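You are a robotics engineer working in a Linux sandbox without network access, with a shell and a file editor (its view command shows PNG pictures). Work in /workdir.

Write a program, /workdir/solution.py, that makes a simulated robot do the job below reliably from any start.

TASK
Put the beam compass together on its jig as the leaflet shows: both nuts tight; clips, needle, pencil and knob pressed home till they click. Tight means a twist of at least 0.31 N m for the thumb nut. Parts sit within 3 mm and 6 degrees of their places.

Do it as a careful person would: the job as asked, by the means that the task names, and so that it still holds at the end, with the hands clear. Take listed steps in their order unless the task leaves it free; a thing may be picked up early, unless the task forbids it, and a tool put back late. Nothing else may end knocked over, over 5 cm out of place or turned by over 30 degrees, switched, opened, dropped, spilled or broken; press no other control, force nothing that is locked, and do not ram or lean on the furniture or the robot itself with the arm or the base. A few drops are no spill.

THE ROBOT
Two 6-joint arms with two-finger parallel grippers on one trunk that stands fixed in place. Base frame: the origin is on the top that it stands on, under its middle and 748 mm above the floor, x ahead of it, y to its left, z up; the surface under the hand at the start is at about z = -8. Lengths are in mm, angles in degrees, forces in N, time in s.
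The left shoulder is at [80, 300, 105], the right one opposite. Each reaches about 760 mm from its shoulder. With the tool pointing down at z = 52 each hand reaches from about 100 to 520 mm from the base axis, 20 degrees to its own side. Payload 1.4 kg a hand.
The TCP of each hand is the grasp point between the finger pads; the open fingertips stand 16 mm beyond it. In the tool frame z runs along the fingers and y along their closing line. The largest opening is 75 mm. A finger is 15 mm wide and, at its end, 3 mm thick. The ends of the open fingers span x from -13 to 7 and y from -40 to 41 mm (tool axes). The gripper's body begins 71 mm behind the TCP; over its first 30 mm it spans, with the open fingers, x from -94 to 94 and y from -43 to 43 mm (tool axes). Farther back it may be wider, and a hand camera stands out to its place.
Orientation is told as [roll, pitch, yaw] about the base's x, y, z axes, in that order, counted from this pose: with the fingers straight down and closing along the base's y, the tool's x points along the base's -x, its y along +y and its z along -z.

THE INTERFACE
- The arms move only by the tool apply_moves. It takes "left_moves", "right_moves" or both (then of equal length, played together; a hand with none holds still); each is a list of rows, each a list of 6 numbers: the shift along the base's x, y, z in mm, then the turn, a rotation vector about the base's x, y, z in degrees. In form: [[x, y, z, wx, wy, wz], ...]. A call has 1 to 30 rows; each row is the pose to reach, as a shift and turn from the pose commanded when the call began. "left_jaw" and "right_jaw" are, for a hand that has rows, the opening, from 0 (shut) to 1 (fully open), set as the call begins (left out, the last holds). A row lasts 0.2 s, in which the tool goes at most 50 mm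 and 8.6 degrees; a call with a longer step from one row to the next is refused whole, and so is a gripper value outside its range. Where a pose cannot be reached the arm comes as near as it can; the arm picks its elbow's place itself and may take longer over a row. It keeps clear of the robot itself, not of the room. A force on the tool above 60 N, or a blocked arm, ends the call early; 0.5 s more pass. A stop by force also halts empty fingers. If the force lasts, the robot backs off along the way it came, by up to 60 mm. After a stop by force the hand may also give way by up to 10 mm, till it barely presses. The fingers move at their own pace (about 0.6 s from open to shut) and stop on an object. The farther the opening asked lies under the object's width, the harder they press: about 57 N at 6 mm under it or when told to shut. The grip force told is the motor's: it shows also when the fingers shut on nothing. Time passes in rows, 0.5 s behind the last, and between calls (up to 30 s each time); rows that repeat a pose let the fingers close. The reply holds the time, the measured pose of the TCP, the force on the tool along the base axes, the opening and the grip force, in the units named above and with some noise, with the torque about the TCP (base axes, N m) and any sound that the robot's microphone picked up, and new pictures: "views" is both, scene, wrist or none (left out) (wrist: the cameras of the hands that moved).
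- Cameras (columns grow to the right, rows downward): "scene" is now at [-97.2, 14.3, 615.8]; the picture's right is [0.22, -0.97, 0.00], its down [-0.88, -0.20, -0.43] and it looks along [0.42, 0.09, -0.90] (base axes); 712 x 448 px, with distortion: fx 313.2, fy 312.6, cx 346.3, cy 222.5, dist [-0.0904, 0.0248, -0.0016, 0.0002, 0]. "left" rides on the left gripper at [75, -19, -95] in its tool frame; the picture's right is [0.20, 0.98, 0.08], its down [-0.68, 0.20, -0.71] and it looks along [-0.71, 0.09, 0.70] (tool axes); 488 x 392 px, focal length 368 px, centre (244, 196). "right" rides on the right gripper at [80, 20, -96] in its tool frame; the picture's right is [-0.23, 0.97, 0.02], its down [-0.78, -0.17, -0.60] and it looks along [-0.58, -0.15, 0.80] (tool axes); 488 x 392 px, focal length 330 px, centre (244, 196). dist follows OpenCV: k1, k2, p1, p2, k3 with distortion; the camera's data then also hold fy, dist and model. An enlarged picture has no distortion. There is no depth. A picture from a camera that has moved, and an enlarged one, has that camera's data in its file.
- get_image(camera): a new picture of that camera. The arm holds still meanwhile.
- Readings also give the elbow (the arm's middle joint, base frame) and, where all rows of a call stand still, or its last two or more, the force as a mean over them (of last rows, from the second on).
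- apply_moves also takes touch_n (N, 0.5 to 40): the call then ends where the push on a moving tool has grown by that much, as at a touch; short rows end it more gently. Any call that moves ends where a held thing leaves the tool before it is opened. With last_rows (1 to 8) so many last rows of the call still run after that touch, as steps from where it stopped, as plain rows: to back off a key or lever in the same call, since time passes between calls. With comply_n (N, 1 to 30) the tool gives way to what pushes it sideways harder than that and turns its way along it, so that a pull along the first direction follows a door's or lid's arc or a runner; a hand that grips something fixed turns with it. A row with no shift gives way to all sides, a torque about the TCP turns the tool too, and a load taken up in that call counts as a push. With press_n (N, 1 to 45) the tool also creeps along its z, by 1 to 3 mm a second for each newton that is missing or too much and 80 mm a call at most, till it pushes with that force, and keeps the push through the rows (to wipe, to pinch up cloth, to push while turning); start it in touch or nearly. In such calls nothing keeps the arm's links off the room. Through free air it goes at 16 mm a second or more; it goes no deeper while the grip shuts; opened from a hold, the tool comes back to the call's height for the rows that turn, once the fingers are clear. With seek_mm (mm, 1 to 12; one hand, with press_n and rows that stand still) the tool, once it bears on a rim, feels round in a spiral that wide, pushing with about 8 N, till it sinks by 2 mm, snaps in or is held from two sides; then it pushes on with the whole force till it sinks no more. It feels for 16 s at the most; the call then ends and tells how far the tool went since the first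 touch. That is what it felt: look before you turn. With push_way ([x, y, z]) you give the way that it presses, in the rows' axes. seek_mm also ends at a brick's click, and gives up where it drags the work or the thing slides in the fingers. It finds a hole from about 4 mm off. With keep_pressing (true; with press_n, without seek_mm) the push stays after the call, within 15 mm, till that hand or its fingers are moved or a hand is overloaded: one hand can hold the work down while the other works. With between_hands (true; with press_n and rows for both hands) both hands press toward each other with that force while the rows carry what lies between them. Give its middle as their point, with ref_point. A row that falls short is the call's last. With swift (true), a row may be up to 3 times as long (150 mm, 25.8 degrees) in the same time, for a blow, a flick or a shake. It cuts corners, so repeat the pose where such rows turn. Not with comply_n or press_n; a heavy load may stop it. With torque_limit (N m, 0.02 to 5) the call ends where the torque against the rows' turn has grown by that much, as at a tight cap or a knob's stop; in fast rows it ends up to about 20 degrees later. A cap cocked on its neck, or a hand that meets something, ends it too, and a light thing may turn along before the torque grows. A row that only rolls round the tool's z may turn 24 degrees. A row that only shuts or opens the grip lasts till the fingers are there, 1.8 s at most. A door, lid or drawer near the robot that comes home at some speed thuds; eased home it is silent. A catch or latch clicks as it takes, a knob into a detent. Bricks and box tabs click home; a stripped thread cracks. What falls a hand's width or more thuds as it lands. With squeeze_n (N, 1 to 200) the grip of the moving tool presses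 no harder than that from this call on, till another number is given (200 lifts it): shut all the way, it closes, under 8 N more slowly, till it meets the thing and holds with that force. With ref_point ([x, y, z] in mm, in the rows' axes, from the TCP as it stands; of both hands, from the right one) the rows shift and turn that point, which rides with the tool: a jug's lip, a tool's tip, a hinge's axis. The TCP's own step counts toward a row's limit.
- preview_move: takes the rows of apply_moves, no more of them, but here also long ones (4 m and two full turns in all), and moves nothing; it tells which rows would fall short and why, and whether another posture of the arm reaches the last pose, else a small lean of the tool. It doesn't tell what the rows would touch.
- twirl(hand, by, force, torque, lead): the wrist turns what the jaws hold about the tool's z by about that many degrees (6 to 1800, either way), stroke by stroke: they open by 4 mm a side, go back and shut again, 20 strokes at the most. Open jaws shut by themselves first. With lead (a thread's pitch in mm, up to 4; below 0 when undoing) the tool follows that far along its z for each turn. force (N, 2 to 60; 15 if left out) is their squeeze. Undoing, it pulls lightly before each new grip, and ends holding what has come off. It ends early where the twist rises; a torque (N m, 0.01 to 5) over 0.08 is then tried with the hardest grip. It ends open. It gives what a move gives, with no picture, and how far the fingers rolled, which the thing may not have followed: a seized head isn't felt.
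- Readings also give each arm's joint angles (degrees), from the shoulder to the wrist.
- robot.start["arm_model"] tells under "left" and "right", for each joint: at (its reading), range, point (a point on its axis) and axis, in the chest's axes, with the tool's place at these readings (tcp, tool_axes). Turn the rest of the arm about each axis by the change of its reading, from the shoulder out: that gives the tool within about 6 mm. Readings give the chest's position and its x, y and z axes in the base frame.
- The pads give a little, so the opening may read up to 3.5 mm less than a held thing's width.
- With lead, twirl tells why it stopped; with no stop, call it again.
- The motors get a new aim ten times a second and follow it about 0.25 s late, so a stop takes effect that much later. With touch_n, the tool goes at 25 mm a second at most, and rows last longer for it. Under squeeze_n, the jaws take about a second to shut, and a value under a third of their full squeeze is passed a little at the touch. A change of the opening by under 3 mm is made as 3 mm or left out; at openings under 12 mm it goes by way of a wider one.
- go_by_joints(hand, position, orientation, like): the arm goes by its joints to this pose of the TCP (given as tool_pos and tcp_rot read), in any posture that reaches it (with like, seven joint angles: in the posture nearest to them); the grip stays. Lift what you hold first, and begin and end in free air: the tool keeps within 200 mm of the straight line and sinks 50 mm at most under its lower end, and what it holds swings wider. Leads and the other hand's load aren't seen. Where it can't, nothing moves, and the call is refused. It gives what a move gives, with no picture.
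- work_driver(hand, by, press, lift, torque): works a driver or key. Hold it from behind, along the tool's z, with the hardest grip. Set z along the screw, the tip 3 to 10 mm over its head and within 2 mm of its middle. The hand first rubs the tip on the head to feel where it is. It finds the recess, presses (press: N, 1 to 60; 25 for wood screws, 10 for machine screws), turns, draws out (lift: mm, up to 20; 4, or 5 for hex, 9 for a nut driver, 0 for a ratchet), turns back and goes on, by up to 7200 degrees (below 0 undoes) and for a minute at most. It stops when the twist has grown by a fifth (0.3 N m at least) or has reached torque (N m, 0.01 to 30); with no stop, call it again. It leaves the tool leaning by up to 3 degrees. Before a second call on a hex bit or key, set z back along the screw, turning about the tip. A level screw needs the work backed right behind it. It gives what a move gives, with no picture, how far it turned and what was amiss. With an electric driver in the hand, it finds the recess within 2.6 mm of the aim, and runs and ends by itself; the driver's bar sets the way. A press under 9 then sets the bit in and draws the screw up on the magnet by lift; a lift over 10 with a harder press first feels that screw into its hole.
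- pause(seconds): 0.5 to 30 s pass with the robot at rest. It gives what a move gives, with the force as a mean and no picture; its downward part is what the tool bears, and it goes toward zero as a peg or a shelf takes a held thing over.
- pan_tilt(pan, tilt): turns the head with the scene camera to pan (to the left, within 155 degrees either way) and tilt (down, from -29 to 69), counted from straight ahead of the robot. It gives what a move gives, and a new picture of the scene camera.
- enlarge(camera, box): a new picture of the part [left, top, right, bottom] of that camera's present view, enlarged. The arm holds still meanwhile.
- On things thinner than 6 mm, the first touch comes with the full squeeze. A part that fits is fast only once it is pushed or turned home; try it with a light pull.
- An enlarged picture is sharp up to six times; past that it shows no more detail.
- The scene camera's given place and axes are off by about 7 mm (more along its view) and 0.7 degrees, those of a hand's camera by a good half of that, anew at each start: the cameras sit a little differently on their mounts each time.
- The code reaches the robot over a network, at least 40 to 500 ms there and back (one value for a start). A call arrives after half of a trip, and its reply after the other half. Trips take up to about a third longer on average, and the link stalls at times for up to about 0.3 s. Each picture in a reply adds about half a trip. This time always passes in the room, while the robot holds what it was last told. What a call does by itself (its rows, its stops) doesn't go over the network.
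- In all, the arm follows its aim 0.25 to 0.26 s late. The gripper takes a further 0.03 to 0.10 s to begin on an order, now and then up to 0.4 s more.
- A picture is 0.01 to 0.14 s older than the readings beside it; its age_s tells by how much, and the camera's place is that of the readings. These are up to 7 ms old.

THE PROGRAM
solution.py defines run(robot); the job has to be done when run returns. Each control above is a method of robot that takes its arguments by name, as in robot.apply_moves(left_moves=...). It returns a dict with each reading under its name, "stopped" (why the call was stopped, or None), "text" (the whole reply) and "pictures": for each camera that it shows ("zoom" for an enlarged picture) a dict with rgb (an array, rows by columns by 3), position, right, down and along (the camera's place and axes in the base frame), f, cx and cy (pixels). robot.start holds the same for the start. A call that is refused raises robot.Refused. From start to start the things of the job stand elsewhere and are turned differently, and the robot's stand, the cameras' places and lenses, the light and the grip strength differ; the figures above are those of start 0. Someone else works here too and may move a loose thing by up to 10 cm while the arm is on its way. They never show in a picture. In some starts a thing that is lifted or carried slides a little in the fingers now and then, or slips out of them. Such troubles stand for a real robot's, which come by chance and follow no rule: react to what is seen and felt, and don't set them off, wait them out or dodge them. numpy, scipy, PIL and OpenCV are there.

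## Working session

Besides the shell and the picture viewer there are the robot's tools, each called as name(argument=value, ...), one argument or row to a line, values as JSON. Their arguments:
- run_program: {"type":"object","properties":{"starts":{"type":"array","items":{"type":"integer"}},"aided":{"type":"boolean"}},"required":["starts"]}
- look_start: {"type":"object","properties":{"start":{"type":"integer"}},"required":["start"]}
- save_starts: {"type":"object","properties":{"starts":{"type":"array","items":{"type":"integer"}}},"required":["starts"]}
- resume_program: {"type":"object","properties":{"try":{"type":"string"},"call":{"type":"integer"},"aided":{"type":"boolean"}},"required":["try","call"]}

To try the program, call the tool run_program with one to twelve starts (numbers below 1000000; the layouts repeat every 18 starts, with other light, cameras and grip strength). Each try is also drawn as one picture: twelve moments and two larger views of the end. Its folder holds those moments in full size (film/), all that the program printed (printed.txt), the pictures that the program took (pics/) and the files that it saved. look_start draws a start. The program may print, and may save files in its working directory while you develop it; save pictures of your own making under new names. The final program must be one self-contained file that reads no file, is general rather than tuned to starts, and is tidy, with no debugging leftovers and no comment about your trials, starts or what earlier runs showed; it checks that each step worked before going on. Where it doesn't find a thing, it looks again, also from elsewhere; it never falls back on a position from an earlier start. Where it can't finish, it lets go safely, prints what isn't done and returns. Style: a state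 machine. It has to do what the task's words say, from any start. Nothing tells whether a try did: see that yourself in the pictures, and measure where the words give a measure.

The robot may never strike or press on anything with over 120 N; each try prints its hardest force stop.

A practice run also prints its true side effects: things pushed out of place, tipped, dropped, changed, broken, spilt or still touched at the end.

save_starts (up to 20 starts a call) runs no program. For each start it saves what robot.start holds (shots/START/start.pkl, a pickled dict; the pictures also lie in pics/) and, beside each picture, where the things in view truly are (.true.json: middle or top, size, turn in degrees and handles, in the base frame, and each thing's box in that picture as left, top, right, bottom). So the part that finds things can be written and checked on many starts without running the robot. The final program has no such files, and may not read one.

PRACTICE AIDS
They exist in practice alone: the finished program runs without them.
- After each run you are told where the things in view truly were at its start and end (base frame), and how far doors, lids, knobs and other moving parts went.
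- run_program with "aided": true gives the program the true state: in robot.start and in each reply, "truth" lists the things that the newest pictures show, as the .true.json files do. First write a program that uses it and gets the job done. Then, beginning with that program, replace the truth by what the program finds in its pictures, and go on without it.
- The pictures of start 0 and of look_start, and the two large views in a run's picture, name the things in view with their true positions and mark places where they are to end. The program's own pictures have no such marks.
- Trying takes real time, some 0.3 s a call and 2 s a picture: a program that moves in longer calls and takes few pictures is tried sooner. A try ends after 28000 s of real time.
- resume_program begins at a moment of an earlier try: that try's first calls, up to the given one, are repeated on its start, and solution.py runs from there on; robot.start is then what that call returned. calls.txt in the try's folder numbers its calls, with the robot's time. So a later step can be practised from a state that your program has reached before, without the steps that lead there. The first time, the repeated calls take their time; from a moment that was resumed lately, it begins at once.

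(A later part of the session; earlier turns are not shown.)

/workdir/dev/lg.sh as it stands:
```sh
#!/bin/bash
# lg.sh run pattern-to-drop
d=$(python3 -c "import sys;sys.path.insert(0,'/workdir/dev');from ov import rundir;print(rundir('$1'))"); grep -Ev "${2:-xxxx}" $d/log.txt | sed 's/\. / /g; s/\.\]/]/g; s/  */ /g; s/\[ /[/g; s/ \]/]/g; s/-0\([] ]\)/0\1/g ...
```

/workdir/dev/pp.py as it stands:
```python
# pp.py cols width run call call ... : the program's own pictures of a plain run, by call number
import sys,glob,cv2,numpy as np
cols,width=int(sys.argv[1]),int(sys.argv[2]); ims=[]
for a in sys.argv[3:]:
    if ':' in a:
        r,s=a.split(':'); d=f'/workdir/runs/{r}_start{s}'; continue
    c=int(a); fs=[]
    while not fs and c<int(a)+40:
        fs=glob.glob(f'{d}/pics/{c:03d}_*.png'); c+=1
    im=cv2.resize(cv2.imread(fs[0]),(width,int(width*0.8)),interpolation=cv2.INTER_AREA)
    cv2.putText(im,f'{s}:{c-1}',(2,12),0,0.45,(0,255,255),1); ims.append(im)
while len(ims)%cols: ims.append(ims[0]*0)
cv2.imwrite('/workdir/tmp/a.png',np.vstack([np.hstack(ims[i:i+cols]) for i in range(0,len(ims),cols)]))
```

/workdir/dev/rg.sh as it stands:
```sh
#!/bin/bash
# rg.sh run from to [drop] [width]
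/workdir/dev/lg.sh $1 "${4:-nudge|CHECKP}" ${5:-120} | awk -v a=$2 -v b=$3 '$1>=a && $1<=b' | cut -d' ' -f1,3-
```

```bash
cd /workdir && dev/lg.sh 061:269 'nudge|CHECKP|miss|see ' 150 | cut -d' ' -f1,3- | awk '/nut 1/{f=1} f' | head -110
```

```text
44 exam scene nut 1 0.88 [300 180 1] up [0 0 1]
45 exam scene nut 2 0.88 [441 273 2] up [0 0 1]
50 exam scene clip 1 0.86 [308 -277 0] up [-1 0 0]
51 exam scene clip 2 0.83 [308 -329 -5] up [-1 0 0]
52 exam scene knob 0.72 [205 -296 -3] up [0.1 1 0.2]
53 exam scene knob 0.34 [253 -176 25] up [0.1 1 -0.3]
54 exam scene knob 0.3 [335 -169 24] up [0.3 0.9 0.3]
55 exam scene knob 0.25 [307 -271 9] up [0 0.9 0.4]
56 exam scene knob 0.01 [245 -372 8] up [0 0.9 0.4]
57 exam scene beam 0.13 [371 -386 13] up [-0.1 1 0]
60 exam scene beam 0.74 [406 -291 4] up [0 0 1]
61 exam scene beam 0 [93 -431 -4] up [0 1 0]
62 exam scene beam 0 [94 -428 -4] up [0 1 0]
63 exam scene beam 0 [88 -388 -4] up [0 1 0]
64 exam scene beam 0 [92 -529 -4] up [0 1 0]
66 SURVEY 0.964 jig[315 -56 35] leaflet[622 -45 116] beam board[371 -316 20] needle head[470 197 20] pencil head[307 304 12] pencil[261 -329 54] n
122 exam left needle head 0.81 [464 200 22] up [0 0 1]
122 exam settle needle head [0 0 0]
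122 PLAN needle head left insert cost 1.1 open 36 lean 8/7 cpu 1.7
124 PLAN needle head left insert cost 1.1 open 36 lean 8/7 cpu 0.3
130 aim 1 0.4
132 aim 1 0.7
136 PLAN needle head left insert cost 1.3 open 0 lean 8/7 cpu 0.2
143 aim 1 0.7
144 dip 13.5 11.6 [-1.5 0.5 0.2]
145 INSERT needle head [-0.1 0 0.8 -0.9 1.3 0]
147 PLACE needle head [0 0 0.7 -0.9 1.3 0]
149 VERIFY needle head [-0.1 0.2 0.5 0.6 0.1 0]
157 exam left pencil head 0.84 [299 307 17] up [0 0.3 1]
157 exam settle pencil head [-0.2 0.2 1]
157 PLAN pencil head left insert cost 5.1 open 37 lean 17/23 cpu 1.9
159 PLAN pencil head left insert cost 5.3 open 37 lean 17/23 cpu 0.3
165 aim 1 0.5
167 aim 1 0.7
171 PLAN pencil head left insert cost 3.9 open 0 lean 17/23 cpu 0.1
207 aim 15 2.0
208 dip 12.3 10.5 [-7 6.3 -2.4]
209 INSERT pencil head [-0.4 -0.3 0.7 -1.3 0.5 0.1]
211 PLACE pencil head [-0.5 -0.8 1.6 -1.4 0.5 0.1]
213 TROUBLE verify the pencil head does not sit well
229 exam right pencil head 0.79 [303 -128 67] up [0 0.2 1]
229 exam settle pencil head [0 0 0]
229 PLAN pencil head right insert cost 0.4 open 37 lean 10/0 cpu 2.0
231 PLAN pencil head right insert cost 0.4 open 37 lean 10/0 cpu 0.5
237 aim 1 0.4
243 aim 3 0.6
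247 PLAN pencil head right insert cost 0.2 open 0 lean 9/0 cpu 0.2
254 aim 1 0.5
255 dip 13.0 10.9 [-1.5 -1.1 0.2]
256 INSERT pencil head [0.1 -0.1 0.6 -1.5 -1.2 -0.1]
258 PLACE pencil head [-0.1 0 0.5 -1.4 -1.2 -0.1]
260 VERIFY pencil head [0.1 0.4 0.1 0.3 0.3 -0.4]
268 exam settle beam [0 0 0]
268 PLAN beam right insert cost 2.2 open 26 lean 9/7 cpu 1.0
270 PLAN beam right insert cost 3.3 open 26 lean 9/7 cpu 0.6
276 aim 1 0.8
286 aim 5 0.4
290 PLAN beam right insert cost 0.4 open 0 lean 10/8 cpu 0.1
301 aim 3 0.6
302 dip 11.2 12.0 [-0.8 -0.6 -0.8]
303 INSERT beam [-0.2 -0.3 23.9 -2.2 -1.4 -0.1]
307 PLACE beam [0.2 0.2 1.5 0.2 0.2 0]
309 VERIFY beam [0.3 0 0 0.5 0 0]
318 exam left pad 1 0.79 [356 245 9] up [0 0 1]
318 exam settle pad 1 [0 0 0]
318 PLAN pad 1 left insert cost 2.5 open 51 lean 15/15 cpu 1.0
320 PLAN pad 1 left insert cost 2.6 open 51 lean 15/15 cpu 0.1
328 aim 2 0.2
332 aim 2 1.0
336 PLAN pad 1 left insert cost 1.4 open 0 lean 15/15 cpu 0.0
347 aim 3 0.4
348 dip 12.6 10.7 [-1.1 1 -0.5]
349 INSERT pad 1 [-0.1 0.2 10.5 -1.5 1.2 0]
353 PLACE pad 1 [0.1 0.2 1.1 -0.1 -0.1 -0.2]
355 VERIFY pad 1 [0 0.1 0.5 0.2 0.2 0.1]
363 exam left pad 2 0.74 [360 170 9] up [0 0 1]
363 exam settle pad 2 [0 0 0]
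363 PLAN pad 2 left insert cost 8.5 open 51 lean 30/30 cpu 1.0
365 PLAN pad 2 left insert cost 8.5 open 51 lean 30/30 cpu 0.1
371 aim 1 0.5
373 aim 1 0.9
377 PLAN pad 2 left insert cost 6.6 open 0 lean 30/30 cpu 0.0
389 aim 3 0.7
390 dip 10.9 15.1 [-0.9 2.8 -1.5]
391 INSERT pad 2 [-0.7 -1.1 4.5 -0.5 2.1 0.3]
395 PLACE pad 2 [1.2 -2.4 1.9 -0.2 0.1 -0.8]
397 VERIFY pad 2 [0.8 0.2 0.5 0.2 -0.1 -0.6]
405 exam left nut 1 0.88 [294 184 3] up [0 0 1]
405 exam settle nut 1 [-0.5 0 0.8]
405 PLAN nut 1 left insert cost 3.6 open 51 lean 7/8 cpu 2.3
407 PLAN nut 1 left insert cost 3.1 open 51 lean 7/8 cpu 1.3
413 aim 1 0.8
415 aim 1 0.8
419 PLAN nut 1 left insert cost 1.4 open 0 lean 7/7 cpu 0.2
430 aim 3 0.8
431 dip 6.4 6.6 [1.5 -1 2.9]
432 INSERT nut 1 [0 0.6 5 -1.2 0.5 0]
433 wind 5.0 81 False
440 aim 2 0.8
444 wind 4.8 229 False
453 aim 3 0.5
457 wind 3.8 228 False
466 aim 3 0.6
470 wind 2.8 228 False
477 aim 2 0.9
481 wind 1.9 229 False
488 aim 2 0.6
492 wind 0.9 228 False
499 aim 2 0.9
502 CALL apply_moves {'swift': False, 'squeeze_n': 20, 'torque_limit': 0.2} stopped in row 5 (left hand): the torque grew by the amount asked; th
```

```bash
cd /workdir && dev/rg.sh 061:269 502 760 'nudge|CHECKP|see .*(jig|board)' 135 | head -130; python3 dev/pp.py 3 500 061:264 0 78 79 80 285 295; ls runs/061_start264/pics | grep -c png
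```

```text
502 CALL apply_moves {'swift': False, 'squeeze_n': 20, 'torque_limit': 0.2} stopped in row 5 (left hand): the torque grew by the a
510 wind 0.0 34 True
512 see left needle head True [0.87 e0.87 b0.87 c1.00 sh0.34 su1] d 0.3mm 0.4deg
512 see left nut 1 True [0.85 e0.85 b0.86 c0.99 sh0.92 su1] d 0.7mm 0.9deg
514 see left needle head True [0.81 e0.82 b0.83 c0.97 sh0.36 su0] d 0.1mm 0.1deg
514 see left nut 1 True [0.87 e0.88 b0.89 c0.99 sh0.92 su1] d 0.7mm 1.1deg
515 see scene needle head True [0.69 e0.75 b0.82 c0.84 sh0.50 su4] d 0.2mm 0.2deg
515 see scene nut 1 True [0.85 e0.87 b0.88 c0.96 sh0.94 su1] d 0.3mm 0.2deg
515 VERIFY nut 1 [-0.2 -0.2 0 -0.8 -0.8 0]
517 see scene nut 2 None d 0.0mm 0.0deg
523 exam left nut 2 0.84 [438 278 1] up [0 0 1]
523 see left nut 2 True [0.85 e0.85 b0.85 c1.00 sh1.00 su0] d 0.1mm 0.6deg
523 exam settle nut 2 [-0.5 0.2 0.5]
523 PLAN nut 2 left insert cost 8.7 open 51 lean 21/23 cpu 1.6
525 PLAN nut 2 left insert cost 7.5 open 51 lean 21/23 cpu 0.6
529 see left nut 2 True [0.81 e0.82 b0.82 c0.98 sh1.00 su1] d 1.0mm 0.3deg
531 see left nut 2 True [0.85 e0.85 b0.86 c1.00 sh1.00 su1] d 0.3mm 0.3deg
531 miss [-0.05 -0.93 0.17 0.07 0.26 0.48] F [-0.2 -0.4 -0.2]
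531 aim 1 0.4
533 see left nut 2 True [0.90 e0.90 b0.90 c1.00 sh1.00 su1] d 0.3mm 0.2deg
533 miss [0.19 -1.68 0.87 0.19 0.27 0.63] F [0.6 -0.8 0.9]
535 see left nut 2 True [0.88 e0.88 b0.88 c1.00 sh1.00 su0] d 0.1mm 0.1deg
535 miss [0.72 -0.73 0.79 -0.11 0.43 0.41] F [-0.5 0.3 0]
535 aim 2 0.8
538 see left nut 2 True [0.94 e0.95 b0.95 c1.00 sh0.78 su1] d 1.0mm 0.1deg
539 PLAN nut 2 left insert cost 5.8 open 0 lean 22/23 cpu 0.1
541 see left nut 2 True [0.92 e0.92 b0.92 c1.00 sh0.78 su0] d 0.0mm 0.4deg
542 see left pencil head True [0.83 e0.86 b0.87 c0.95 sh0.44 su3] d 0.6mm 0.7deg
542 see left nut 2 True [0.90 e0.90 b0.90 c1.00 sh0.78 su0] d 0.0mm 0.0deg
543 see scene pencil head True [0.76 e0.78 b0.80 c0.94 sh0.71 su2] d 0.3mm 0.2deg
543 see scene nut 2 True [0.95 e0.95 b0.95 c1.00 sh0.39 su2] d 0.9mm 0.6deg
545 see scene pencil head True [0.77 e0.79 b0.81 c0.94 sh0.50 su1] d 0.1mm 0.1deg
545 see scene nut 2 True [0.96 e0.97 b0.97 c1.00 sh0.33 su2] d 1.1mm 0.3deg
546 see left pencil head True [0.78 e0.80 b0.82 c0.97 sh0.32 su3] d 0.3mm 0.2deg
546 see left nut 2 True [0.92 e0.92 b0.92 c1.00 sh0.78 su0] d 0.1mm 0.0deg
546 miss [1.88 -1.01 1.37 0.2 -0.5 -0.01] F [-0.4 -0.7 -0.7]
548 see left pencil head True [0.78 e0.79 b0.81 c0.96 sh0.32 su1] d 0.2mm 0.0deg
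548 see left nut 2 True [0.92 e0.92 b0.92 c1.00 sh0.78 su0] d 0.0mm 0.0deg
548 miss [0.48 -0.56 1.44 0.32 -0.17 -0.01] F [-0.8 -1.3 0.1]
550 see left pencil head True [0.79 e0.81 b0.83 c0.96 sh0.31 su1] d 0.1mm 0.0deg
550 see left nut 2 True [0.91 e0.91 b0.92 c1.00 sh0.78 su0] d 0.0mm 0.0deg
550 miss [0.33 -0.47 -0.97 0.42 -0.4 -0.01] F [-1.8 3.6 -2.1]
550 aim 3 0.9
551 dip 7.1 7.1 [1.8 -2.9 3]
552 see left pencil head True [0.78 e0.79 b0.80 c0.98 sh0.27 su1] d 0.2mm 0.1deg
552 see left nut 2 True [0.86 e0.89 b0.92 c0.93 sh0.78 su0] d 0.1mm 0.0deg
552 INSERT nut 2 [-0.1 0.2 5.5 -0.6 0.7 0]
553 wind 5.5 37 False
555 see left pencil head True [0.69 e0.75 b0.79 c0.87 sh0.45 su5] d 0.6mm 0.9deg
555 see left nut 2 True [0.83 e0.85 b0.87 c0.95 sh1.00 su1] d 0.9mm 1.1deg
557 see left pencil head True [0.58 e0.60 b0.60 c1.00 sh0.23 su7] [0.67 e0.68 b0.69 c0.97 sh0.27 su1] d 1.9mm 0.6deg
557 see left nut 2 True [0.80 e0.82 b0.82 c1.00 sh1.00 su6] d 0.7mm 0.4deg
557 miss [-4.84 -3 -10.92 1.61 -1.02 -0.59] F [5.4 -8.8 2.3]
559 see left pencil head True [0.73 e0.76 b0.76 c0.99 sh0.22 su8] d 0.8mm 0.1deg
559 see left nut 2 True [0.84 e0.85 b0.85 c1.00 sh1.00 su4] d 0.5mm 0.6deg
559 miss [2.37 1.17 4.33 -0.51 -0.27 0.25] F [2.1 -6.2 3.4]
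561 see left pencil head True [0.70 e0.71 b0.71 c1.00 sh0.22 su2] d 0.4mm 0.2deg
561 see left nut 2 True [0.86 e0.86 b0.86 c1.00 sh1.00 su1] d 0.3mm 0.3deg
561 miss [-0.37 0.66 -1.8 0.02 -0.65 -0.1] F [-1 2.8 -1.3]
563 see left pencil head True [0.76 e0.76 b0.76 c1.00 sh0.23 su1] d 0.3mm 0.1deg
563 see left nut 2 True [0.84 e0.84 b0.84 c1.00 sh1.00 su1] d 0.3mm 0.4deg
563 miss [0.22 -0.08 0.4 -0.02 -0.62 -0.21] F [0.8 -1.1 0.3]
563 aim 4 0.3
566 wind 4.1 109 False
568 see left pencil head True [0.73 e0.77 b0.79 c0.95 sh0.40 su8] d 1.1mm 0.4deg
568 see left nut 2 True [0.82 e0.85 b0.87 c0.95 sh1.00 su2] d 0.8mm 0.3deg
570 see left pencil head True [0.70 e0.71 b0.71 c1.00 sh0.20 su2] d 0.3mm 0.1deg
570 see left nut 2 True [0.84 e0.85 b0.85 c1.00 sh1.00 su3] d 0.6mm 0.8deg
570 miss [2.16 1.04 2.13 -0.32 0.28 0.16] F [1.9 -3 2.4]
572 see left pencil head True [0.66 e0.66 b0.66 c1.00 sh0.20 su1] [0.75 e0.75 b0.75 c1.00 sh0.20 su0] d 0.1mm 0.1deg
572 see left nut 2 True [0.82 e0.82 b0.82 c1.00 sh1.00 su0] d 0.1mm 0.3deg
572 miss [0.11 -0.61 1.59 0.14 -0.05 0.19] F [-1.9 3.7 -0.7]
574 see left pencil head True [0.63 e0.63 b0.63 c1.00 sh0.19 su0] [0.72 e0.72 b0.72 c1.00 sh0.22 su0] d 0.2mm 0.0deg
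574 see left nut 2 True [0.84 e0.84 b0.84 c1.00 sh1.00 su1] d 0.2mm 0.1deg
574 miss [-1.88 -0.46 -3.81 0.42 -0.26 0.12] F [-0.6 3.7 -1]
576 see left pencil head True [0.69 e0.69 b0.69 c1.00 sh0.20 su0] d 0.0mm 0.0deg
576 see left nut 2 True [0.85 e0.85 b0.85 c1.00 sh1.00 su0] d 0.1mm 0.1deg
576 miss [2.46 0.41 4.89 -0.32 0.29 0.43] F [0.7 -1.8 2.6]
578 see left pencil head True [0.76 e0.77 b0.77 c1.00 sh0.20 su0] d 0.1mm 0.0deg
578 see left nut 2 True [0.84 e0.84 b0.84 c1.00 sh1.00 su1] d 0.1mm 0.1deg
578 miss [2.28 0.35 4.82 -0.29 0.27 0.44] F [1.9 -1 2.1]
580 see left pencil head True [0.68 e0.68 b0.68 c1.00 sh0.20 su1] d 0.2mm 0.1deg
580 see left nut 2 True [0.78 e0.78 b0.78 c1.00 sh1.00 su0] d 0.0mm 0.2deg
580 miss [-0.36 0.45 -1.9 0.1 -0.03 0.33] F [-2.5 3.6 -2.7]
582 see left pencil head True [0.76 e0.76 b0.76 c1.00 sh0.20 su1] d 0.1mm 0.1deg
582 see left nut 2 True [0.84 e0.84 b0.84 c1.00 sh1.00 su1] d 0.2mm 0.0deg
582 miss [3.13 0.48 5.64 -0.42 0.36 0.56] F [-1 3.4 -2.1]
584 see left pencil head True [0.73 e0.73 b0.73 c1.00 sh0.20 su0] d 0.1mm 0.0deg
584 see left nut 2 True [0.79 e0.79 b0.79 c1.00 sh1.00 su0] d 0.0mm 0.1deg
584 miss [0.26 -0.51 1.39 0.14 -0.07 0.77] F [-0.2 -0.3 1.4]
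584 aim 8 1.2
587 wind 4.5 107 False
589 see left pencil head True [0.76 e0.79 b0.84 c0.91 sh0.39 su2] d 0.3mm 0.2deg
589 see left nut 2 True [0.87 e0.89 b0.91 c0.95 sh1.00 su0] d 0.3mm 0.7deg
591 see left pencil head True [0.69 e0.69 b0.69 c1.00 sh0.20 su1] d 0.2mm 0.1deg
591 see left nut 2 True [0.87 e0.88 b0.88 c1.00 sh1.00 su4] d 0.6mm 0.6deg
591 miss [1.79 1.57 1.34 -0.38 0.25 0.1] F [-1 2.6 -1.2]
593 see left pencil head True [0.66 e0.67 b0.67 c1.00 sh0.19 su2] d 0.2mm 0.0deg
593 see left nut 2 True [0.87 e0.87 b0.87 c1.00 sh1.00 su0] d 0.0mm 0.2deg
593 miss [-2.89 -2.3 -1.96 0.7 -0.51 -0.43] F [-2.9 7.9 -3.5]
595 see left pencil head True [0.70 e0.70 b0.71 c1.00 sh0.19 su0] d 0.0mm 0.1deg
595 see left nut 2 True [0.87 e0.87 b0.87 c1.00 sh1.00 su1] d 0.2mm 0.1deg
595 miss [-0.64 -0.26 -1.48 0.18 -0.08 -0.44] F [-3.7 7.7 -4.3]
597 see left pencil head True [0.69 e0.70 b0.70 c1.00 sh0.20 su1] d 0.2mm 0.0deg
597 see left nut 2 True [0.88 e0.88 b0.88 c1.00 sh1.00 su0] d 0.1mm 0.2deg
597 miss [-1.26 -1.25 -0.27 0.35 -0.23 -0.54] F [3.2 -5.8 3.3]
599 see left pencil head True [0.70 e0.70 b0.70 c1.00 sh0.20 su0] d 0.1mm 0.0deg
599 see left nut 2 True [0.86 e0.86 b0.86 c1.00 sh1.00 su0] d 0.1mm 0.1deg
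599 miss [0.79 0.45 0.61 -0.12 0.14 -0.5] F [3.3 -6.3 2.4]
599 aim 5 0.7
602 wind 4.0 109 False
604 see left pencil head True [0.73 e0.75 b0.77 c0.94 sh0.41 su1] d 0.2mm 0.3deg
604 see left nut 2 True [0.90 e0.90 b0.91 c0.98 sh1.00 su0] d 0.1mm 0.2deg
606 see left pencil head True [0.69 e0.69 b0.69 c1.00 sh0.21 su0] d 0.0mm 0.0deg
606 see left nut 2 True [0.81 e0.82 b0.82 c1.00 sh1.00 su2] d 0.4mm 0.2deg
606 miss [-0.33 0.15 -0.51 0.25 -0.2 -0.08] F [2.9 -5.6 1.7]
606 aim 1 0.4
609 wind 3.6 110 False
611 see left pencil head True [0.36 e0.39 b0.40 c0.92 sh0.43 su6] [0.61 e0.75 b0.75 c0.95 sh0.45 su39] d 1.2mm 6.6deg
611 see left nut 2 True [0.65 e0.77 b0.78 c0.96 sh0.70 su36] [0.80 e0.85 b0.86 c0.96 sh0.72 su11] d 5.0mm 7.4deg
613 see left pencil head None [0.47 e0.61 b0.63 c0.95 sh0.18 su44] [0.63 e0.67 b0.69 c0.89 sh0.21 su5] d 0.0mm 0.0deg
613 see left nut 2 True [0.22 e0.27 b0.28 c0.96 sh0.64 su17] [0.71 e0.85 b0.85 c0.99 sh0.72 su46] d 6.8mm 11.2deg
613 miss [-1.82 0.17 7.7 -0.59 -0.82 -0.55] F [4.2 -7.3 8.3]
615 see left pencil head None [0.49 e0.62 b0.64 c0.95 sh0.17 su39] [0.70 e0.73 b0.75 c0.96 sh0.19 su6] d 0.0mm 0.0deg
615 see left nut 2 True [0.85 e0.86 b0.86 c1.00 sh0.72 su3] d 0.2mm 0.2deg
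615 miss [-1.86 0.01 7.82 -0.7 -0.65 -0.52] F [0.5 -0.2 2.3]
617 see left pencil head None [0.48 e0.62 b0.64 c0.95 sh0.18 su42] [0.66 e0.68 b0.70 c0.96 sh0.20 su4] d 0.0mm 0.0deg
617 see left nut 2 True [0.88 e0.89 b0.89 c0.99 sh0.72 su3] d 0.2mm 0.2deg
617 miss [-2.01 -0.02 8 -0.66 -0.44 -0.58] F [3.4 -8.5 9.2]
619 see left pencil head None [0.47 e0.63 b0.65 c0.95 sh0.18 su49] [0.70 e0.74 b0.76 c0.94 sh0.20 su6] d 0.0mm 0.0deg
1055
```

View /workdir/runs/061_start264/film.png

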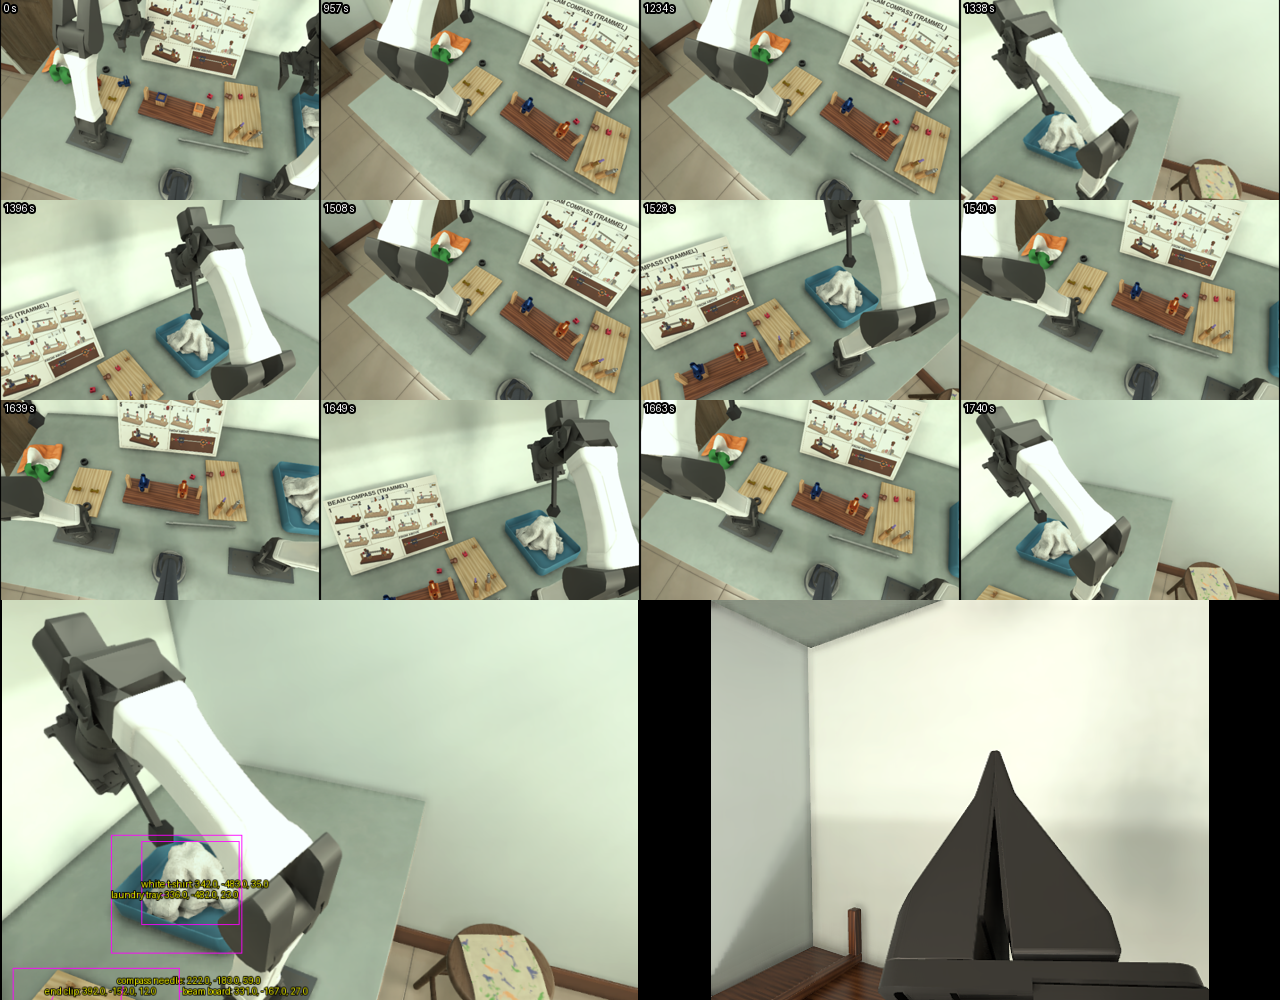

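```bash
cd /workdir && cat src/d_vision.py; grep -n "def beam_shape" -A12 src/c_parts.py; grep -n "^BEAM = " -A4 src/c_parts.py; sed -n 1,12p exp/why.py
```

```text
# --------------------------------------------------------------------------- finding shapes in pictures

PAINTS = {  # ranges of hue, saturation and brightness
    "red": ((-14, 10), (0.30, 1), (40, 999)),
    "orange": ((12, 32), (0.37, 1), (50, 999)),
    "blue": ((-142, -115), (0.18, 1), (15, 999)),
    "purple": ((-108, -70), (0.09, 0.3), (15, 999)),
    "brass": ((27, 50), (0.25, 0.55), (40, 999)),
    "brown": ((3, 26), (0.14, 0.36), (40, 150)),
    "walnut": ((8, 29), (0.18, 0.38), (50, 170)),
    "pine": ((20, 42), (0.10, 0.3), (90, 999)),
    "steel": ((-180, 180), (0, 0.07), (75, 999)),
    "mirror": ((-180, 180), (0, 0.3), (40, 999)),
    "black": ((-180, 180), (0, 0.1), (0, 58)),
    "paper": ((-180, 180), (0, 0.08), (140, 999)),
}
OPPONENT = np.float32([[0.33, 0.33, 0.33], [1, -1, 0], [-0.4, -0.4, 0.8]])
CHROMA = np.float32([[1, -0.5, -0.5], [0, 0.866, -0.866], [1, 1, 1]])
DIRECTIONS = 8


def hue_saturation_brightness(rgb):
    a, b, total = cv2.split(cv2.transform(rgb, CHROMA))
    return np.degrees(np.arctan2(b, a)), cv2.magnitude(a, b) / (total + 12), np.maximum.reduce(cv2.split(rgb))


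def likeness(colours, paint, glossy):
    """From 0 to 1: how well hue, saturation and brightness suit a paint, which gloss may wash out."""
    ranges, result = np.float32(PAINTS[paint]), 1
    if glossy:
        ranges = ranges * np.float32([[1, 1], [0.5, 1.2], [0.4, 1.5]])
        ranges += np.float32([[-14, 5 + 7 * (paint == "brown")], [0, 0.02], [0, 0]])
    for value, (low, high), ramp in zip(colours, ranges, (7, 0.06, 25)):
        result = result * np.clip(1 - np.maximum(low - value, value - high) / ramp, 0, 1)
    return result


class Picture:
    """A picture without distortion, balanced to the camera's white."""

    def __init__(self, camera, data, white, mount):
        self.camera, self.rgb, self.white = camera, data["rgb"], np.float32(white)
        self.mount, self.glossy = mount, camera in HANDS
        self.focal, self.centre = data["f"], np.array([data["cx"], data["cy"]]) - 0.5
        self.size = np.array(self.rgb.shape[1::-1])

    def project(self, points):
        return points[..., :2] / np.maximum(points[..., 2:], 1) * self.focal + self.centre

    def slopes(self, points, directions, origin):
        """How far points move along directions in the picture as their shape shifts, and turns about the origin."""
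        shift = np.c_[directions, -np.sum(directions * points[:, :2], axis=1) / points[:, 2]]
        shift *= self.focal / points[:, 2:]
        return np.c_[shift, np.radians(np.cross(points - origin, shift))]

    @lru_cache(maxsize=6)
    def blurred(self, step):
        return cv2.GaussianBlur(cv2.transform(np.float32(self.rgb), np.diag(1 / self.white)), (0, 0), 0.55 * step)

    @lru_cache(maxsize=2)
    def cues(self, step, paints):
        """Reduced maps, from 0 to 100: edges of each direction, then likeness to each paint, then unlikeness."""
        small = cv2.resize(self.blurred(step), None, fx=1 / step, fy=1 / step, interpolation=cv2.INTER_LINEAR)
        image = cv2.transform(small, OPPONENT)
        across, down = cv2.Sobel(image, -1, 1, 0) / 4, cv2.Sobel(image, -1, 0, 1) / 4
        xx, xy, yy = (cv2.transform(a * b, np.ones((1, 3))) / (image[..., 0] + 30) ** 2
                      for a, b in ((across, across), (across, down), (down, down)))
        maps = []
        for angle in np.arange(DIRECTIONS) * math.pi / DIRECTIONS:
            cos, sin = math.cos(angle), math.sin(angle)
            energy = np.maximum(3 * (cos * cos * xx + 2 * cos * sin * xy + sin * sin * yy) - 2 * (xx + yy), 0)
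            maps.append(energy / (energy + 0.15 ** 2))
        colours = hue_saturation_brightness(small)
        alike = [likeness(colours, paint, self.glossy) for paint in paints]
        return np.uint8(np.array(maps + alike + [1 - each for each in alike]) * 100)


class Outline:
    """The edge points of a shape that a picture should show, with their outward normals in the picture."""

    def __init__(self, picture, shape, pose, screens, most):
        index, contour = shape.edges_facing(inverse(pose)[:3, 3])
        points = carry(pose, shape.points[index])
        inside = np.all(np.abs(picture.project(points) - picture.size / 2) < picture.size / 2 - 4, axis=1)
        inside = np.flatnonzero(inside & (points[:, 2] > 25))
        lengths = np.linalg.norm(np.cross(shape.tangents[index[inside]] @ pose[:3, :3].T, unit(points[inside])), axis=1)
        evenly = inside[np.diff(np.round(np.cumsum(lengths)), prepend=0) > 0]
        chosen = tried = thinned(evenly, 2 * most)
        chosen = chosen[~shape.hides(inverse(pose)[:3, 3], shape.points[index[chosen]])]
        unscreened = len(chosen)
        for screen, seen_from, grown in screens:
            chosen = chosen[~screen.hides(seen_from[:3, 3], carry(seen_from, points[chosen]), grown)]
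        self.share = len(inside) / max(len(index), 1) * len(chosen) / max(unscreened, 1)
        self.extent = len(chosen) * len(evenly) / max(len(tried), 1) * shape.spacing
        chosen = thinned(chosen, most)
        index, self.contour, self.points = index[chosen], contour[chosen], points[chosen]
        self.pixels, self.paints = picture.project(self.points), shape.paints[index]
        along, outward = (picture.project(self.points + 0.1 * way @ pose[:3, :3].T) - self.pixels
                          for way in (shape.tangents[index], shape.face_a[index] + shape.face_b[index]))
        sights = unit(self.points) @ pose[:3, :3]
        self.facing = -np.minimum(*(np.sum(faces[index] * sights, axis=1) for faces in (shape.face_a, shape.face_b)))
        self.normals = unit(along[:, ::-1] * (-1, 1))
        self.normals[np.sum(self.normals * outward, axis=1) < 0] *= -1

    def __len__(self):
        return len(self.points)

    def steps_across(self, picture, reach):
        """Offsets and weights of the colour steps across each edge, and how well the colour inside each suits."""
        step = max(1.0, round(reach / 5) / 2)
        offsets = np.arange(-math.ceil(reach / step) - 3, math.ceil(reach / step) + 4) * step
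        line = self.pixels[:, None] + offsets[:, None] * self.normals[:, None]
        aside = 1.5 * step * (self.normals[:, ::-1] * (1, -1))[:, None]
        rows = [cv2.remap(picture.blurred(step), np.float32(line + k * aside), None, cv2.INTER_LINEAR,
                          borderMode=cv2.BORDER_REPLICATE) for k in (-1, 0, 1)]
        mean = sum(rows) / 3
        colours, suits = np.array(hue_saturation_brightness(mean)), np.zeros(mean.shape[:2])
        for paint in set(self.paints):
            suits[self.paints == paint] = likeness(colours[:, self.paints == paint], paint, picture.glossy)
        if picture.glossy and self.paints[0] == "red":  # at a glancing angle the plastic mirrors what is around it
            suits = np.maximum(suits, np.interp(self.facing, (0.4, 0.55), (0.8, 0))[:, None])
        profile = cv2.transform(mean, OPPONENT)
        change = np.linalg.norm(profile[:, 3:-1] - profile[:, 1:-3], axis=2)
        sideways = np.linalg.norm(cv2.transform(rows[2] - rows[0], OPPONENT), axis=2)[:, 3:-3] / 1.5
        before, here, after = change[:, :-2], change[:, 1:-1], change[:, 2:]
        exact = np.clip((before - after) / np.minimum(2 * (before - 2 * here + after), -1e-6), -0.5, 0.5)
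        energy = np.maximum(here ** 2 - 2 * sideways ** 2, 0) / (profile[:, 3:-3, 0] + 30) ** 2
        weights = ((here > before) & (here >= after)) * energy / (energy + 0.08 ** 2)
        return offsets[3:-3] + step * exact, weights, suits[:, :-6]

    def flaw(self, picture, shape, pose, width):
        """What speaks against a red shape's fit: red that goes on beyond its rim, or only its plain top showing."""
        corners = picture.project(carry(pose, shape.corners))
        rim = np.sum(self.pixels * self.normals, axis=1) > (corners @ self.normals.T).max(axis=0) - width
        if self.paints[0] != "red" or not rim.any():
            return 0
        pixels = np.float32([self.pixels[rim] + side * 2 * width * self.normals[rim] for side in (-1, 1)])
        colours = hue_saturation_brightness(cv2.remap(picture.blurred(1), pixels, None, cv2.INTER_LINEAR))
        spill = np.mean(likeness(colours, "red", picture.glossy)[1] * (colours[1][1] > 0.8 * np.median(colours[1][0])))
        return 0.35 * spill + np.interp(-unit(pose[:3, 3]) @ pose[:3, 2], (0.978, 0.99), (0, 0.22))


@dataclass
class Sighting:
    """A shape's pose before the camera, what the picture tells about it, and how well it bears it out."""
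    pose: np.ndarray
    information: np.ndarray
    pull: np.ndarray
    edges: float
    bare_edges: float
    ends: float
    colour: float
    share: float
    surprise: float
    flaw: float

    @property
    def score(self):
        """Under glare the colours fail, and only a very good fit of the bare edges counts."""
        glared = 0.65 * self.bare_edges * min(self.colour / 0.35, 1)
        return max(self.edges * (0.6 + 0.4 * self.colour), glared) - 0.003 * self.surprise - self.flaw


def grain(picture, shape, pose):
    """The size, in pixels, of the cells in which a shape is searched."""
    millimetres = np.clip(shape.radius / 14, 1.1, 2.5 if shape.radius < 200 else 5)
    return max(1.5, round(2 * millimetres * picture.focal / max(carry(pose, shape.middle)[2], shape.radius, 60)) / 2)


def slid(picture, pose, doubt, anchor, pixel):
    """The likeliest pose, given the doubt about it, that puts the anchor point on the pixel."""
    for _ in range(2):
        point = carry(pose, anchor)
        slopes = picture.slopes(np.array([point, point]), np.eye(2), pose[:3, 3])
        step = doubt @ slopes.T @ np.linalg.solve(slopes @ doubt @ slopes.T, pixel - picture.project(point))
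        pose = moved(pose, step[:3], step[3:])
    return pose


def search(picture, shape, poses, doubt, reach, screens=(), taken=()):
    """Slides each pose over the picture by up to reach pixels, off taken areas. Gives (score, pose), best first."""
    step = grain(picture, shape, poses[0])
    cells, paints = math.ceil(reach / step), sorted(set(shape.paints))
    maps = picture.cues(step, tuple(paints)).copy()
    for layer, area in itertools.product(maps, taken):
        cv2.fillConvexPoly(layer, cv2.convexHull(np.int32(area / step)), 20)
    maps = np.pad(maps, ((0, 0), (cells + 3,) * 2, (cells + 3,) * 2), constant_values=20)
    windows = np.lib.stride_tricks.sliding_window_view(maps, (2 * cells + 1,) * 2, axis=(1, 2))

    def mean_of(layer, pixels):
        column, row = np.int32((pixels + 0.5) / step + 3).T
        return windows[layer, row, column].sum(axis=0, dtype=np.uint16) / np.float32(100 * max(len(row), 1))

    found = []
    for pose in poses:
        outline = Outline(picture, shape, pose, screens, 100)
        if len(outline) < 12:
            continue
        direction = np.int32(np.round(np.arctan2(*outline.normals.T[::-1]) / math.pi * DIRECTIONS)) % DIRECTIONS
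        rim = thinned(np.flatnonzero(outline.contour), 40)
        layer, offset = DIRECTIONS + np.searchsorted(paints, outline.paints[rim]), 1.3 * step * outline.normals[rim]
        scores = (0.6 * mean_of(direction, outline.pixels) + 0.28 * mean_of(layer, outline.pixels[rim] - offset)
                  + 0.12 * mean_of(layer + len(paints), outline.pixels[rim] + offset))
        _, best, _, cell = cv2.minMaxLoc(scores)
        anchor = outline.points.mean(axis=0)
        pixel = picture.project(anchor) + (np.array(cell) - cells) * step
        found.append((best, slid(picture, pose, doubt, carry(inverse(pose), anchor), pixel)))
    return sorted(found, key=lambda each: -each[0])


def backing(weights):
    """How well each edge point is borne out by the colour steps near it; about 1 for a clear step."""
    return weights.sum(axis=1) / (weights.sum(axis=1) + 0.25) / 0.8


def fit(picture, shape, pose, expected, doubt, screens=()):
    """Draws the shape's edges onto the picture's, starting at pose and held by the doubt about the expected pose."""
    stiffness = np.linalg.inv(doubt)
    widest = 2.2 * grain(picture, shape, pose)
    for reach in np.geomspace(max(widest, 4), max(widest / 8, 2.5), 4):
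        outline = Outline(picture, shape, pose, screens, 250)
        if len(outline) < 12:
            return None
        offsets, strengths, suits = outline.steps_across(picture, reach)
        mirrors = np.isin(outline.paints, ("steel", "brass", "pine"))[:, None]
        weights = strengths * (1 - np.where(mirrors, 0.4, 0.8) * (1 - suits))
        per_mm = picture.focal / outline.points[:, 2].mean()
        trust = np.where(outline.contour, 1, 0.5)
        trust *= min(outline.extent * per_mm / 8, len(outline), 40) / trust.sum()
        # The seventh unknown is how much fatter the thing looks than its model.
        slopes = np.c_[picture.slopes(outline.points, outline.normals, pose[:3, 3]), outline.contour]
        prior = np.pad(stiffness, (0, 1))
        prior[6, 6] = 1 / (0.2 + 0.04 * per_mm) ** 2
        noise, step, astray = 0.5 ** 2 + (0.08 * per_mm) ** 2, np.zeros(7), np.r_[step_between(expected, pose), 0]
        for width in np.geomspace(reach / 2, max(reach / 6, 0.7), 6):
            near = np.exp(-0.5 * ((offsets - (slopes @ step)[:, None]) / width) ** 2)
            aim = np.average(offsets, axis=1, weights=weights * near + 1e-12)
            weighed = slopes.T * backing(weights * near) * trust / max(noise, width ** 2 / 2)
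            step = np.linalg.solve(weighed @ slopes + prior, weighed @ aim - prior @ astray)
        pose = moved(pose, step[:3], step[3:6])
    joint = weighed @ slopes
    information = joint[:6, :6] - np.outer(joint[:6, 6], joint[6, :6]) / (joint[6, 6] + prior[6, 6])
    astray = step_between(expected, pose)
    colour = suits[np.arange(len(outline)), np.abs(offsets - (slopes @ step)[:, None]).argmin(axis=1)]
    endwise = (outline.normals @ np.linalg.eigh(outline.normals.T @ outline.normals)[1][:, 0]) ** 2 + 1e-6
    edges, bare_edges, ends, colour = (np.average(values, weights=trust * share) for values, share in (
        (backing(weights * near), 1), (backing(strengths * near), 1), (backing(weights * near), endwise), (colour, 1)))
    return Sighting(pose, information, stiffness @ astray, edges, bare_edges, ends, colour, outline.share,
                    astray @ stiffness @ astray, outline.flaw(picture, shape, pose, 1 + 0.5 * per_mm))


def track(picture, shape, expected, doubt, screens):
    """The best sighting of a shape near its expected pose, or None where too little of it is in view."""
    outline = Outline(picture, shape, expected, screens, 60)
    if len(outline) < 12:
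        return None
    anchor, step = outline.points.mean(axis=0), grain(picture, shape, expected)
    shift = picture.slopes(np.array([anchor, anchor]), np.eye(2), expected[:3, 3])
    reach = 3.5 * math.sqrt(np.linalg.eigvalsh(shift @ doubt @ shift.T)[-1])
    rest = doubt - doubt @ shift.T @ np.linalg.solve(shift @ doubt @ shift.T, shift @ doubt)
    slopes = picture.slopes(outline.points, outline.normals, expected[:3, 3])
    warps = np.sqrt(np.abs(np.linalg.eigvals(rest @ slopes.T @ slopes / len(slopes))))
    starts = [expected]
    if reach > 1.5 * step or warps.max() > 0.5 * step:
        count = int(min(np.prod(1 + 2.5 * warps / step), 60))
        draws = np.random.default_rng(0).multivariate_normal(np.zeros(6), 1.5 * rest, count, check_valid="ignore")
        poses = [expected] + [moved(expected, draw[:3], draw[3:]) for draw in draws]
        starts += [pose for _, pose in search(picture, shape, poses, doubt, min(reach, 40 * step), screens)[:2]]
    sightings = [fit(picture, shape, start, expected, doubt, screens) for start in starts]
    return max(filter(None, sightings), key=lambda each: each.score, default=None)
43:def beam_shape():
44-    return Shape([box(130, 3, (0, 11.75), "steel"), box(104.5, 3, (11.75, 16), "steel"),
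45-                  *with_mirror(X, box((119.45, 130), 3, (11.75, 16), "steel"))], spacing=0.8, most_per_edge=160)
46-
47-
48-def pad_shape():
49-    return Shape([box(9.15, 2.93, (0, 7.26), "brass"), *with_mirror(X, box((9.15, 16), 7, (0, 7.26), "brass"))],
50-                 spacing=0.7)
51-
52-
53-def nut_shape():
54-    return Shape([turned([(16, 0), (16, 14)], "black", sides=32)],
55-                 [(circle(9.33, 14, sides=32), Z), (circle(9.33, 0, sides=32), -Z)], spacing=0.8)
184:BEAM = Kind(beam_shape(), [(UPRIGHT, 180), ((90, 0, 0), 360)],
185-            [Grip((x, 0, 9), Y, 6, 6.5) for x in range(-54, 55, 18)]
186-            + [Grip((x, 0, 8), Z, 16, 2, 2) for x in (-80, -65, -35, 35, 65, 80)], [(0, 0, 180)], flat=True)
187-PAD = Kind(pad_shape(), [(UPRIGHT, 180), ((90, 0, 0), 180)], [Grip((0, 0, 4.5), X, 32, 3.5)],
188-           [(0, 0, 180), (0, 180, 0), (180, 0, 0)], flat=True)
exec(open('/workdir/dev/off.py').read())
def why(J):
    B=J.belief; t=J.part; s=J.step; P=Planner(J.room,t,s.lift,J.attempt.shunned)
    if t.carrier in HANDS: P.add_present_grip()
    O=P.options(P.pose@P.twins); G=P.options(J.assembly.seat(s)@P.twins); print(t.name,t.carrier,carry(inverse(J.room.table()),J.eyes.corners(t))[:,2].min().round(1),B.pose(t)[:3,3].round(),'up',B.pose(t)[2,:3].round(2))
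    for side,h in enumerate(HANDS):
      for nm,Q in(('at',O),('goal',G)):
        o=[]
        for i in np.argsort(Q.costs[side].ravel())[:5*len(P.twins):len(P.twins)]:
            v,g=np.unravel_index(i,Q.costs[side].shape)
            if Q.costs[side,v,g]<np.inf:
                q=B.joints_to_reach(h,Q.tools[v,g])[0]; pr=J.room.hand_probes(h,P.widths[g]+8); gs=[J.room.gaps(h,q,pr,[ob],5)[0] for ob in P.obstacles]; k=np.argmin(gs); nmz=[x.name for x in J.things.values() if x.kind.shape is P.obstacles[k][0]]
```

```bash
cd /workdir && sed -n '70,82p' runs/061_start264/calls.txt | paste -sd' '; python3 dev/pp.py 3 500 061:264 73 75 77 79 81 82; ls runs/061_start264/ck | sort -n | head -20 | paste -sd' '; ls exp | paste -sd' '; ls shots | wc -l
```

```text
70 93.9 s enlarge 71 94.7 s enlarge 72 95.5 s enlarge 73 98.0 s enlarge 74 99.4 s enlarge 75 100.8 s enlarge 76 102.3 s enlarge 77 103.6 s enlarge 78 104.8 s enlarge 79 105.9 s enlarge 80 107.0 s enlarge 81 109.1 s enlarge 82 110.1 s enlarge
4.pkl 101.pkl 122.pkl 148.pkl 159.pkl 171.pkl 173.pkl 192.pkl 203.pkl 215.pkl 217.pkl 230.pkl 240.pkl 254.pkl 256.pkl 269.pkl 313.pkl 315.pkl 366.pkl 383.pkl
al.py bf.py bf2.py bf3.py box.py br.py br2.py c1.py crop.py d1.py d2.py d3.py d4.py dims.py dims2.py ds.py e1.py e2.py e3.py e4.py e5.py e6.py e7.py ex.py fit0.py fw.py g1.py g2.py g3.py j1.py j2.py j3.py k1.py k2.py lag2.py lag3.py lib0.py ly.py map.py mem.py nd.py nm.py p0.py p1.py p2.py p3.py pin1.py pin2.py pincases.pkl pl.py pl2.py pr.py pv.py rb.py self.py self2.py self3.py sh.py sh2.py sh3.py skew.py st.py sv.py t.py t1.py t2.py t3.py t4.py tt.py ua.py ua2.py v1.py w2.py why.py
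38
```

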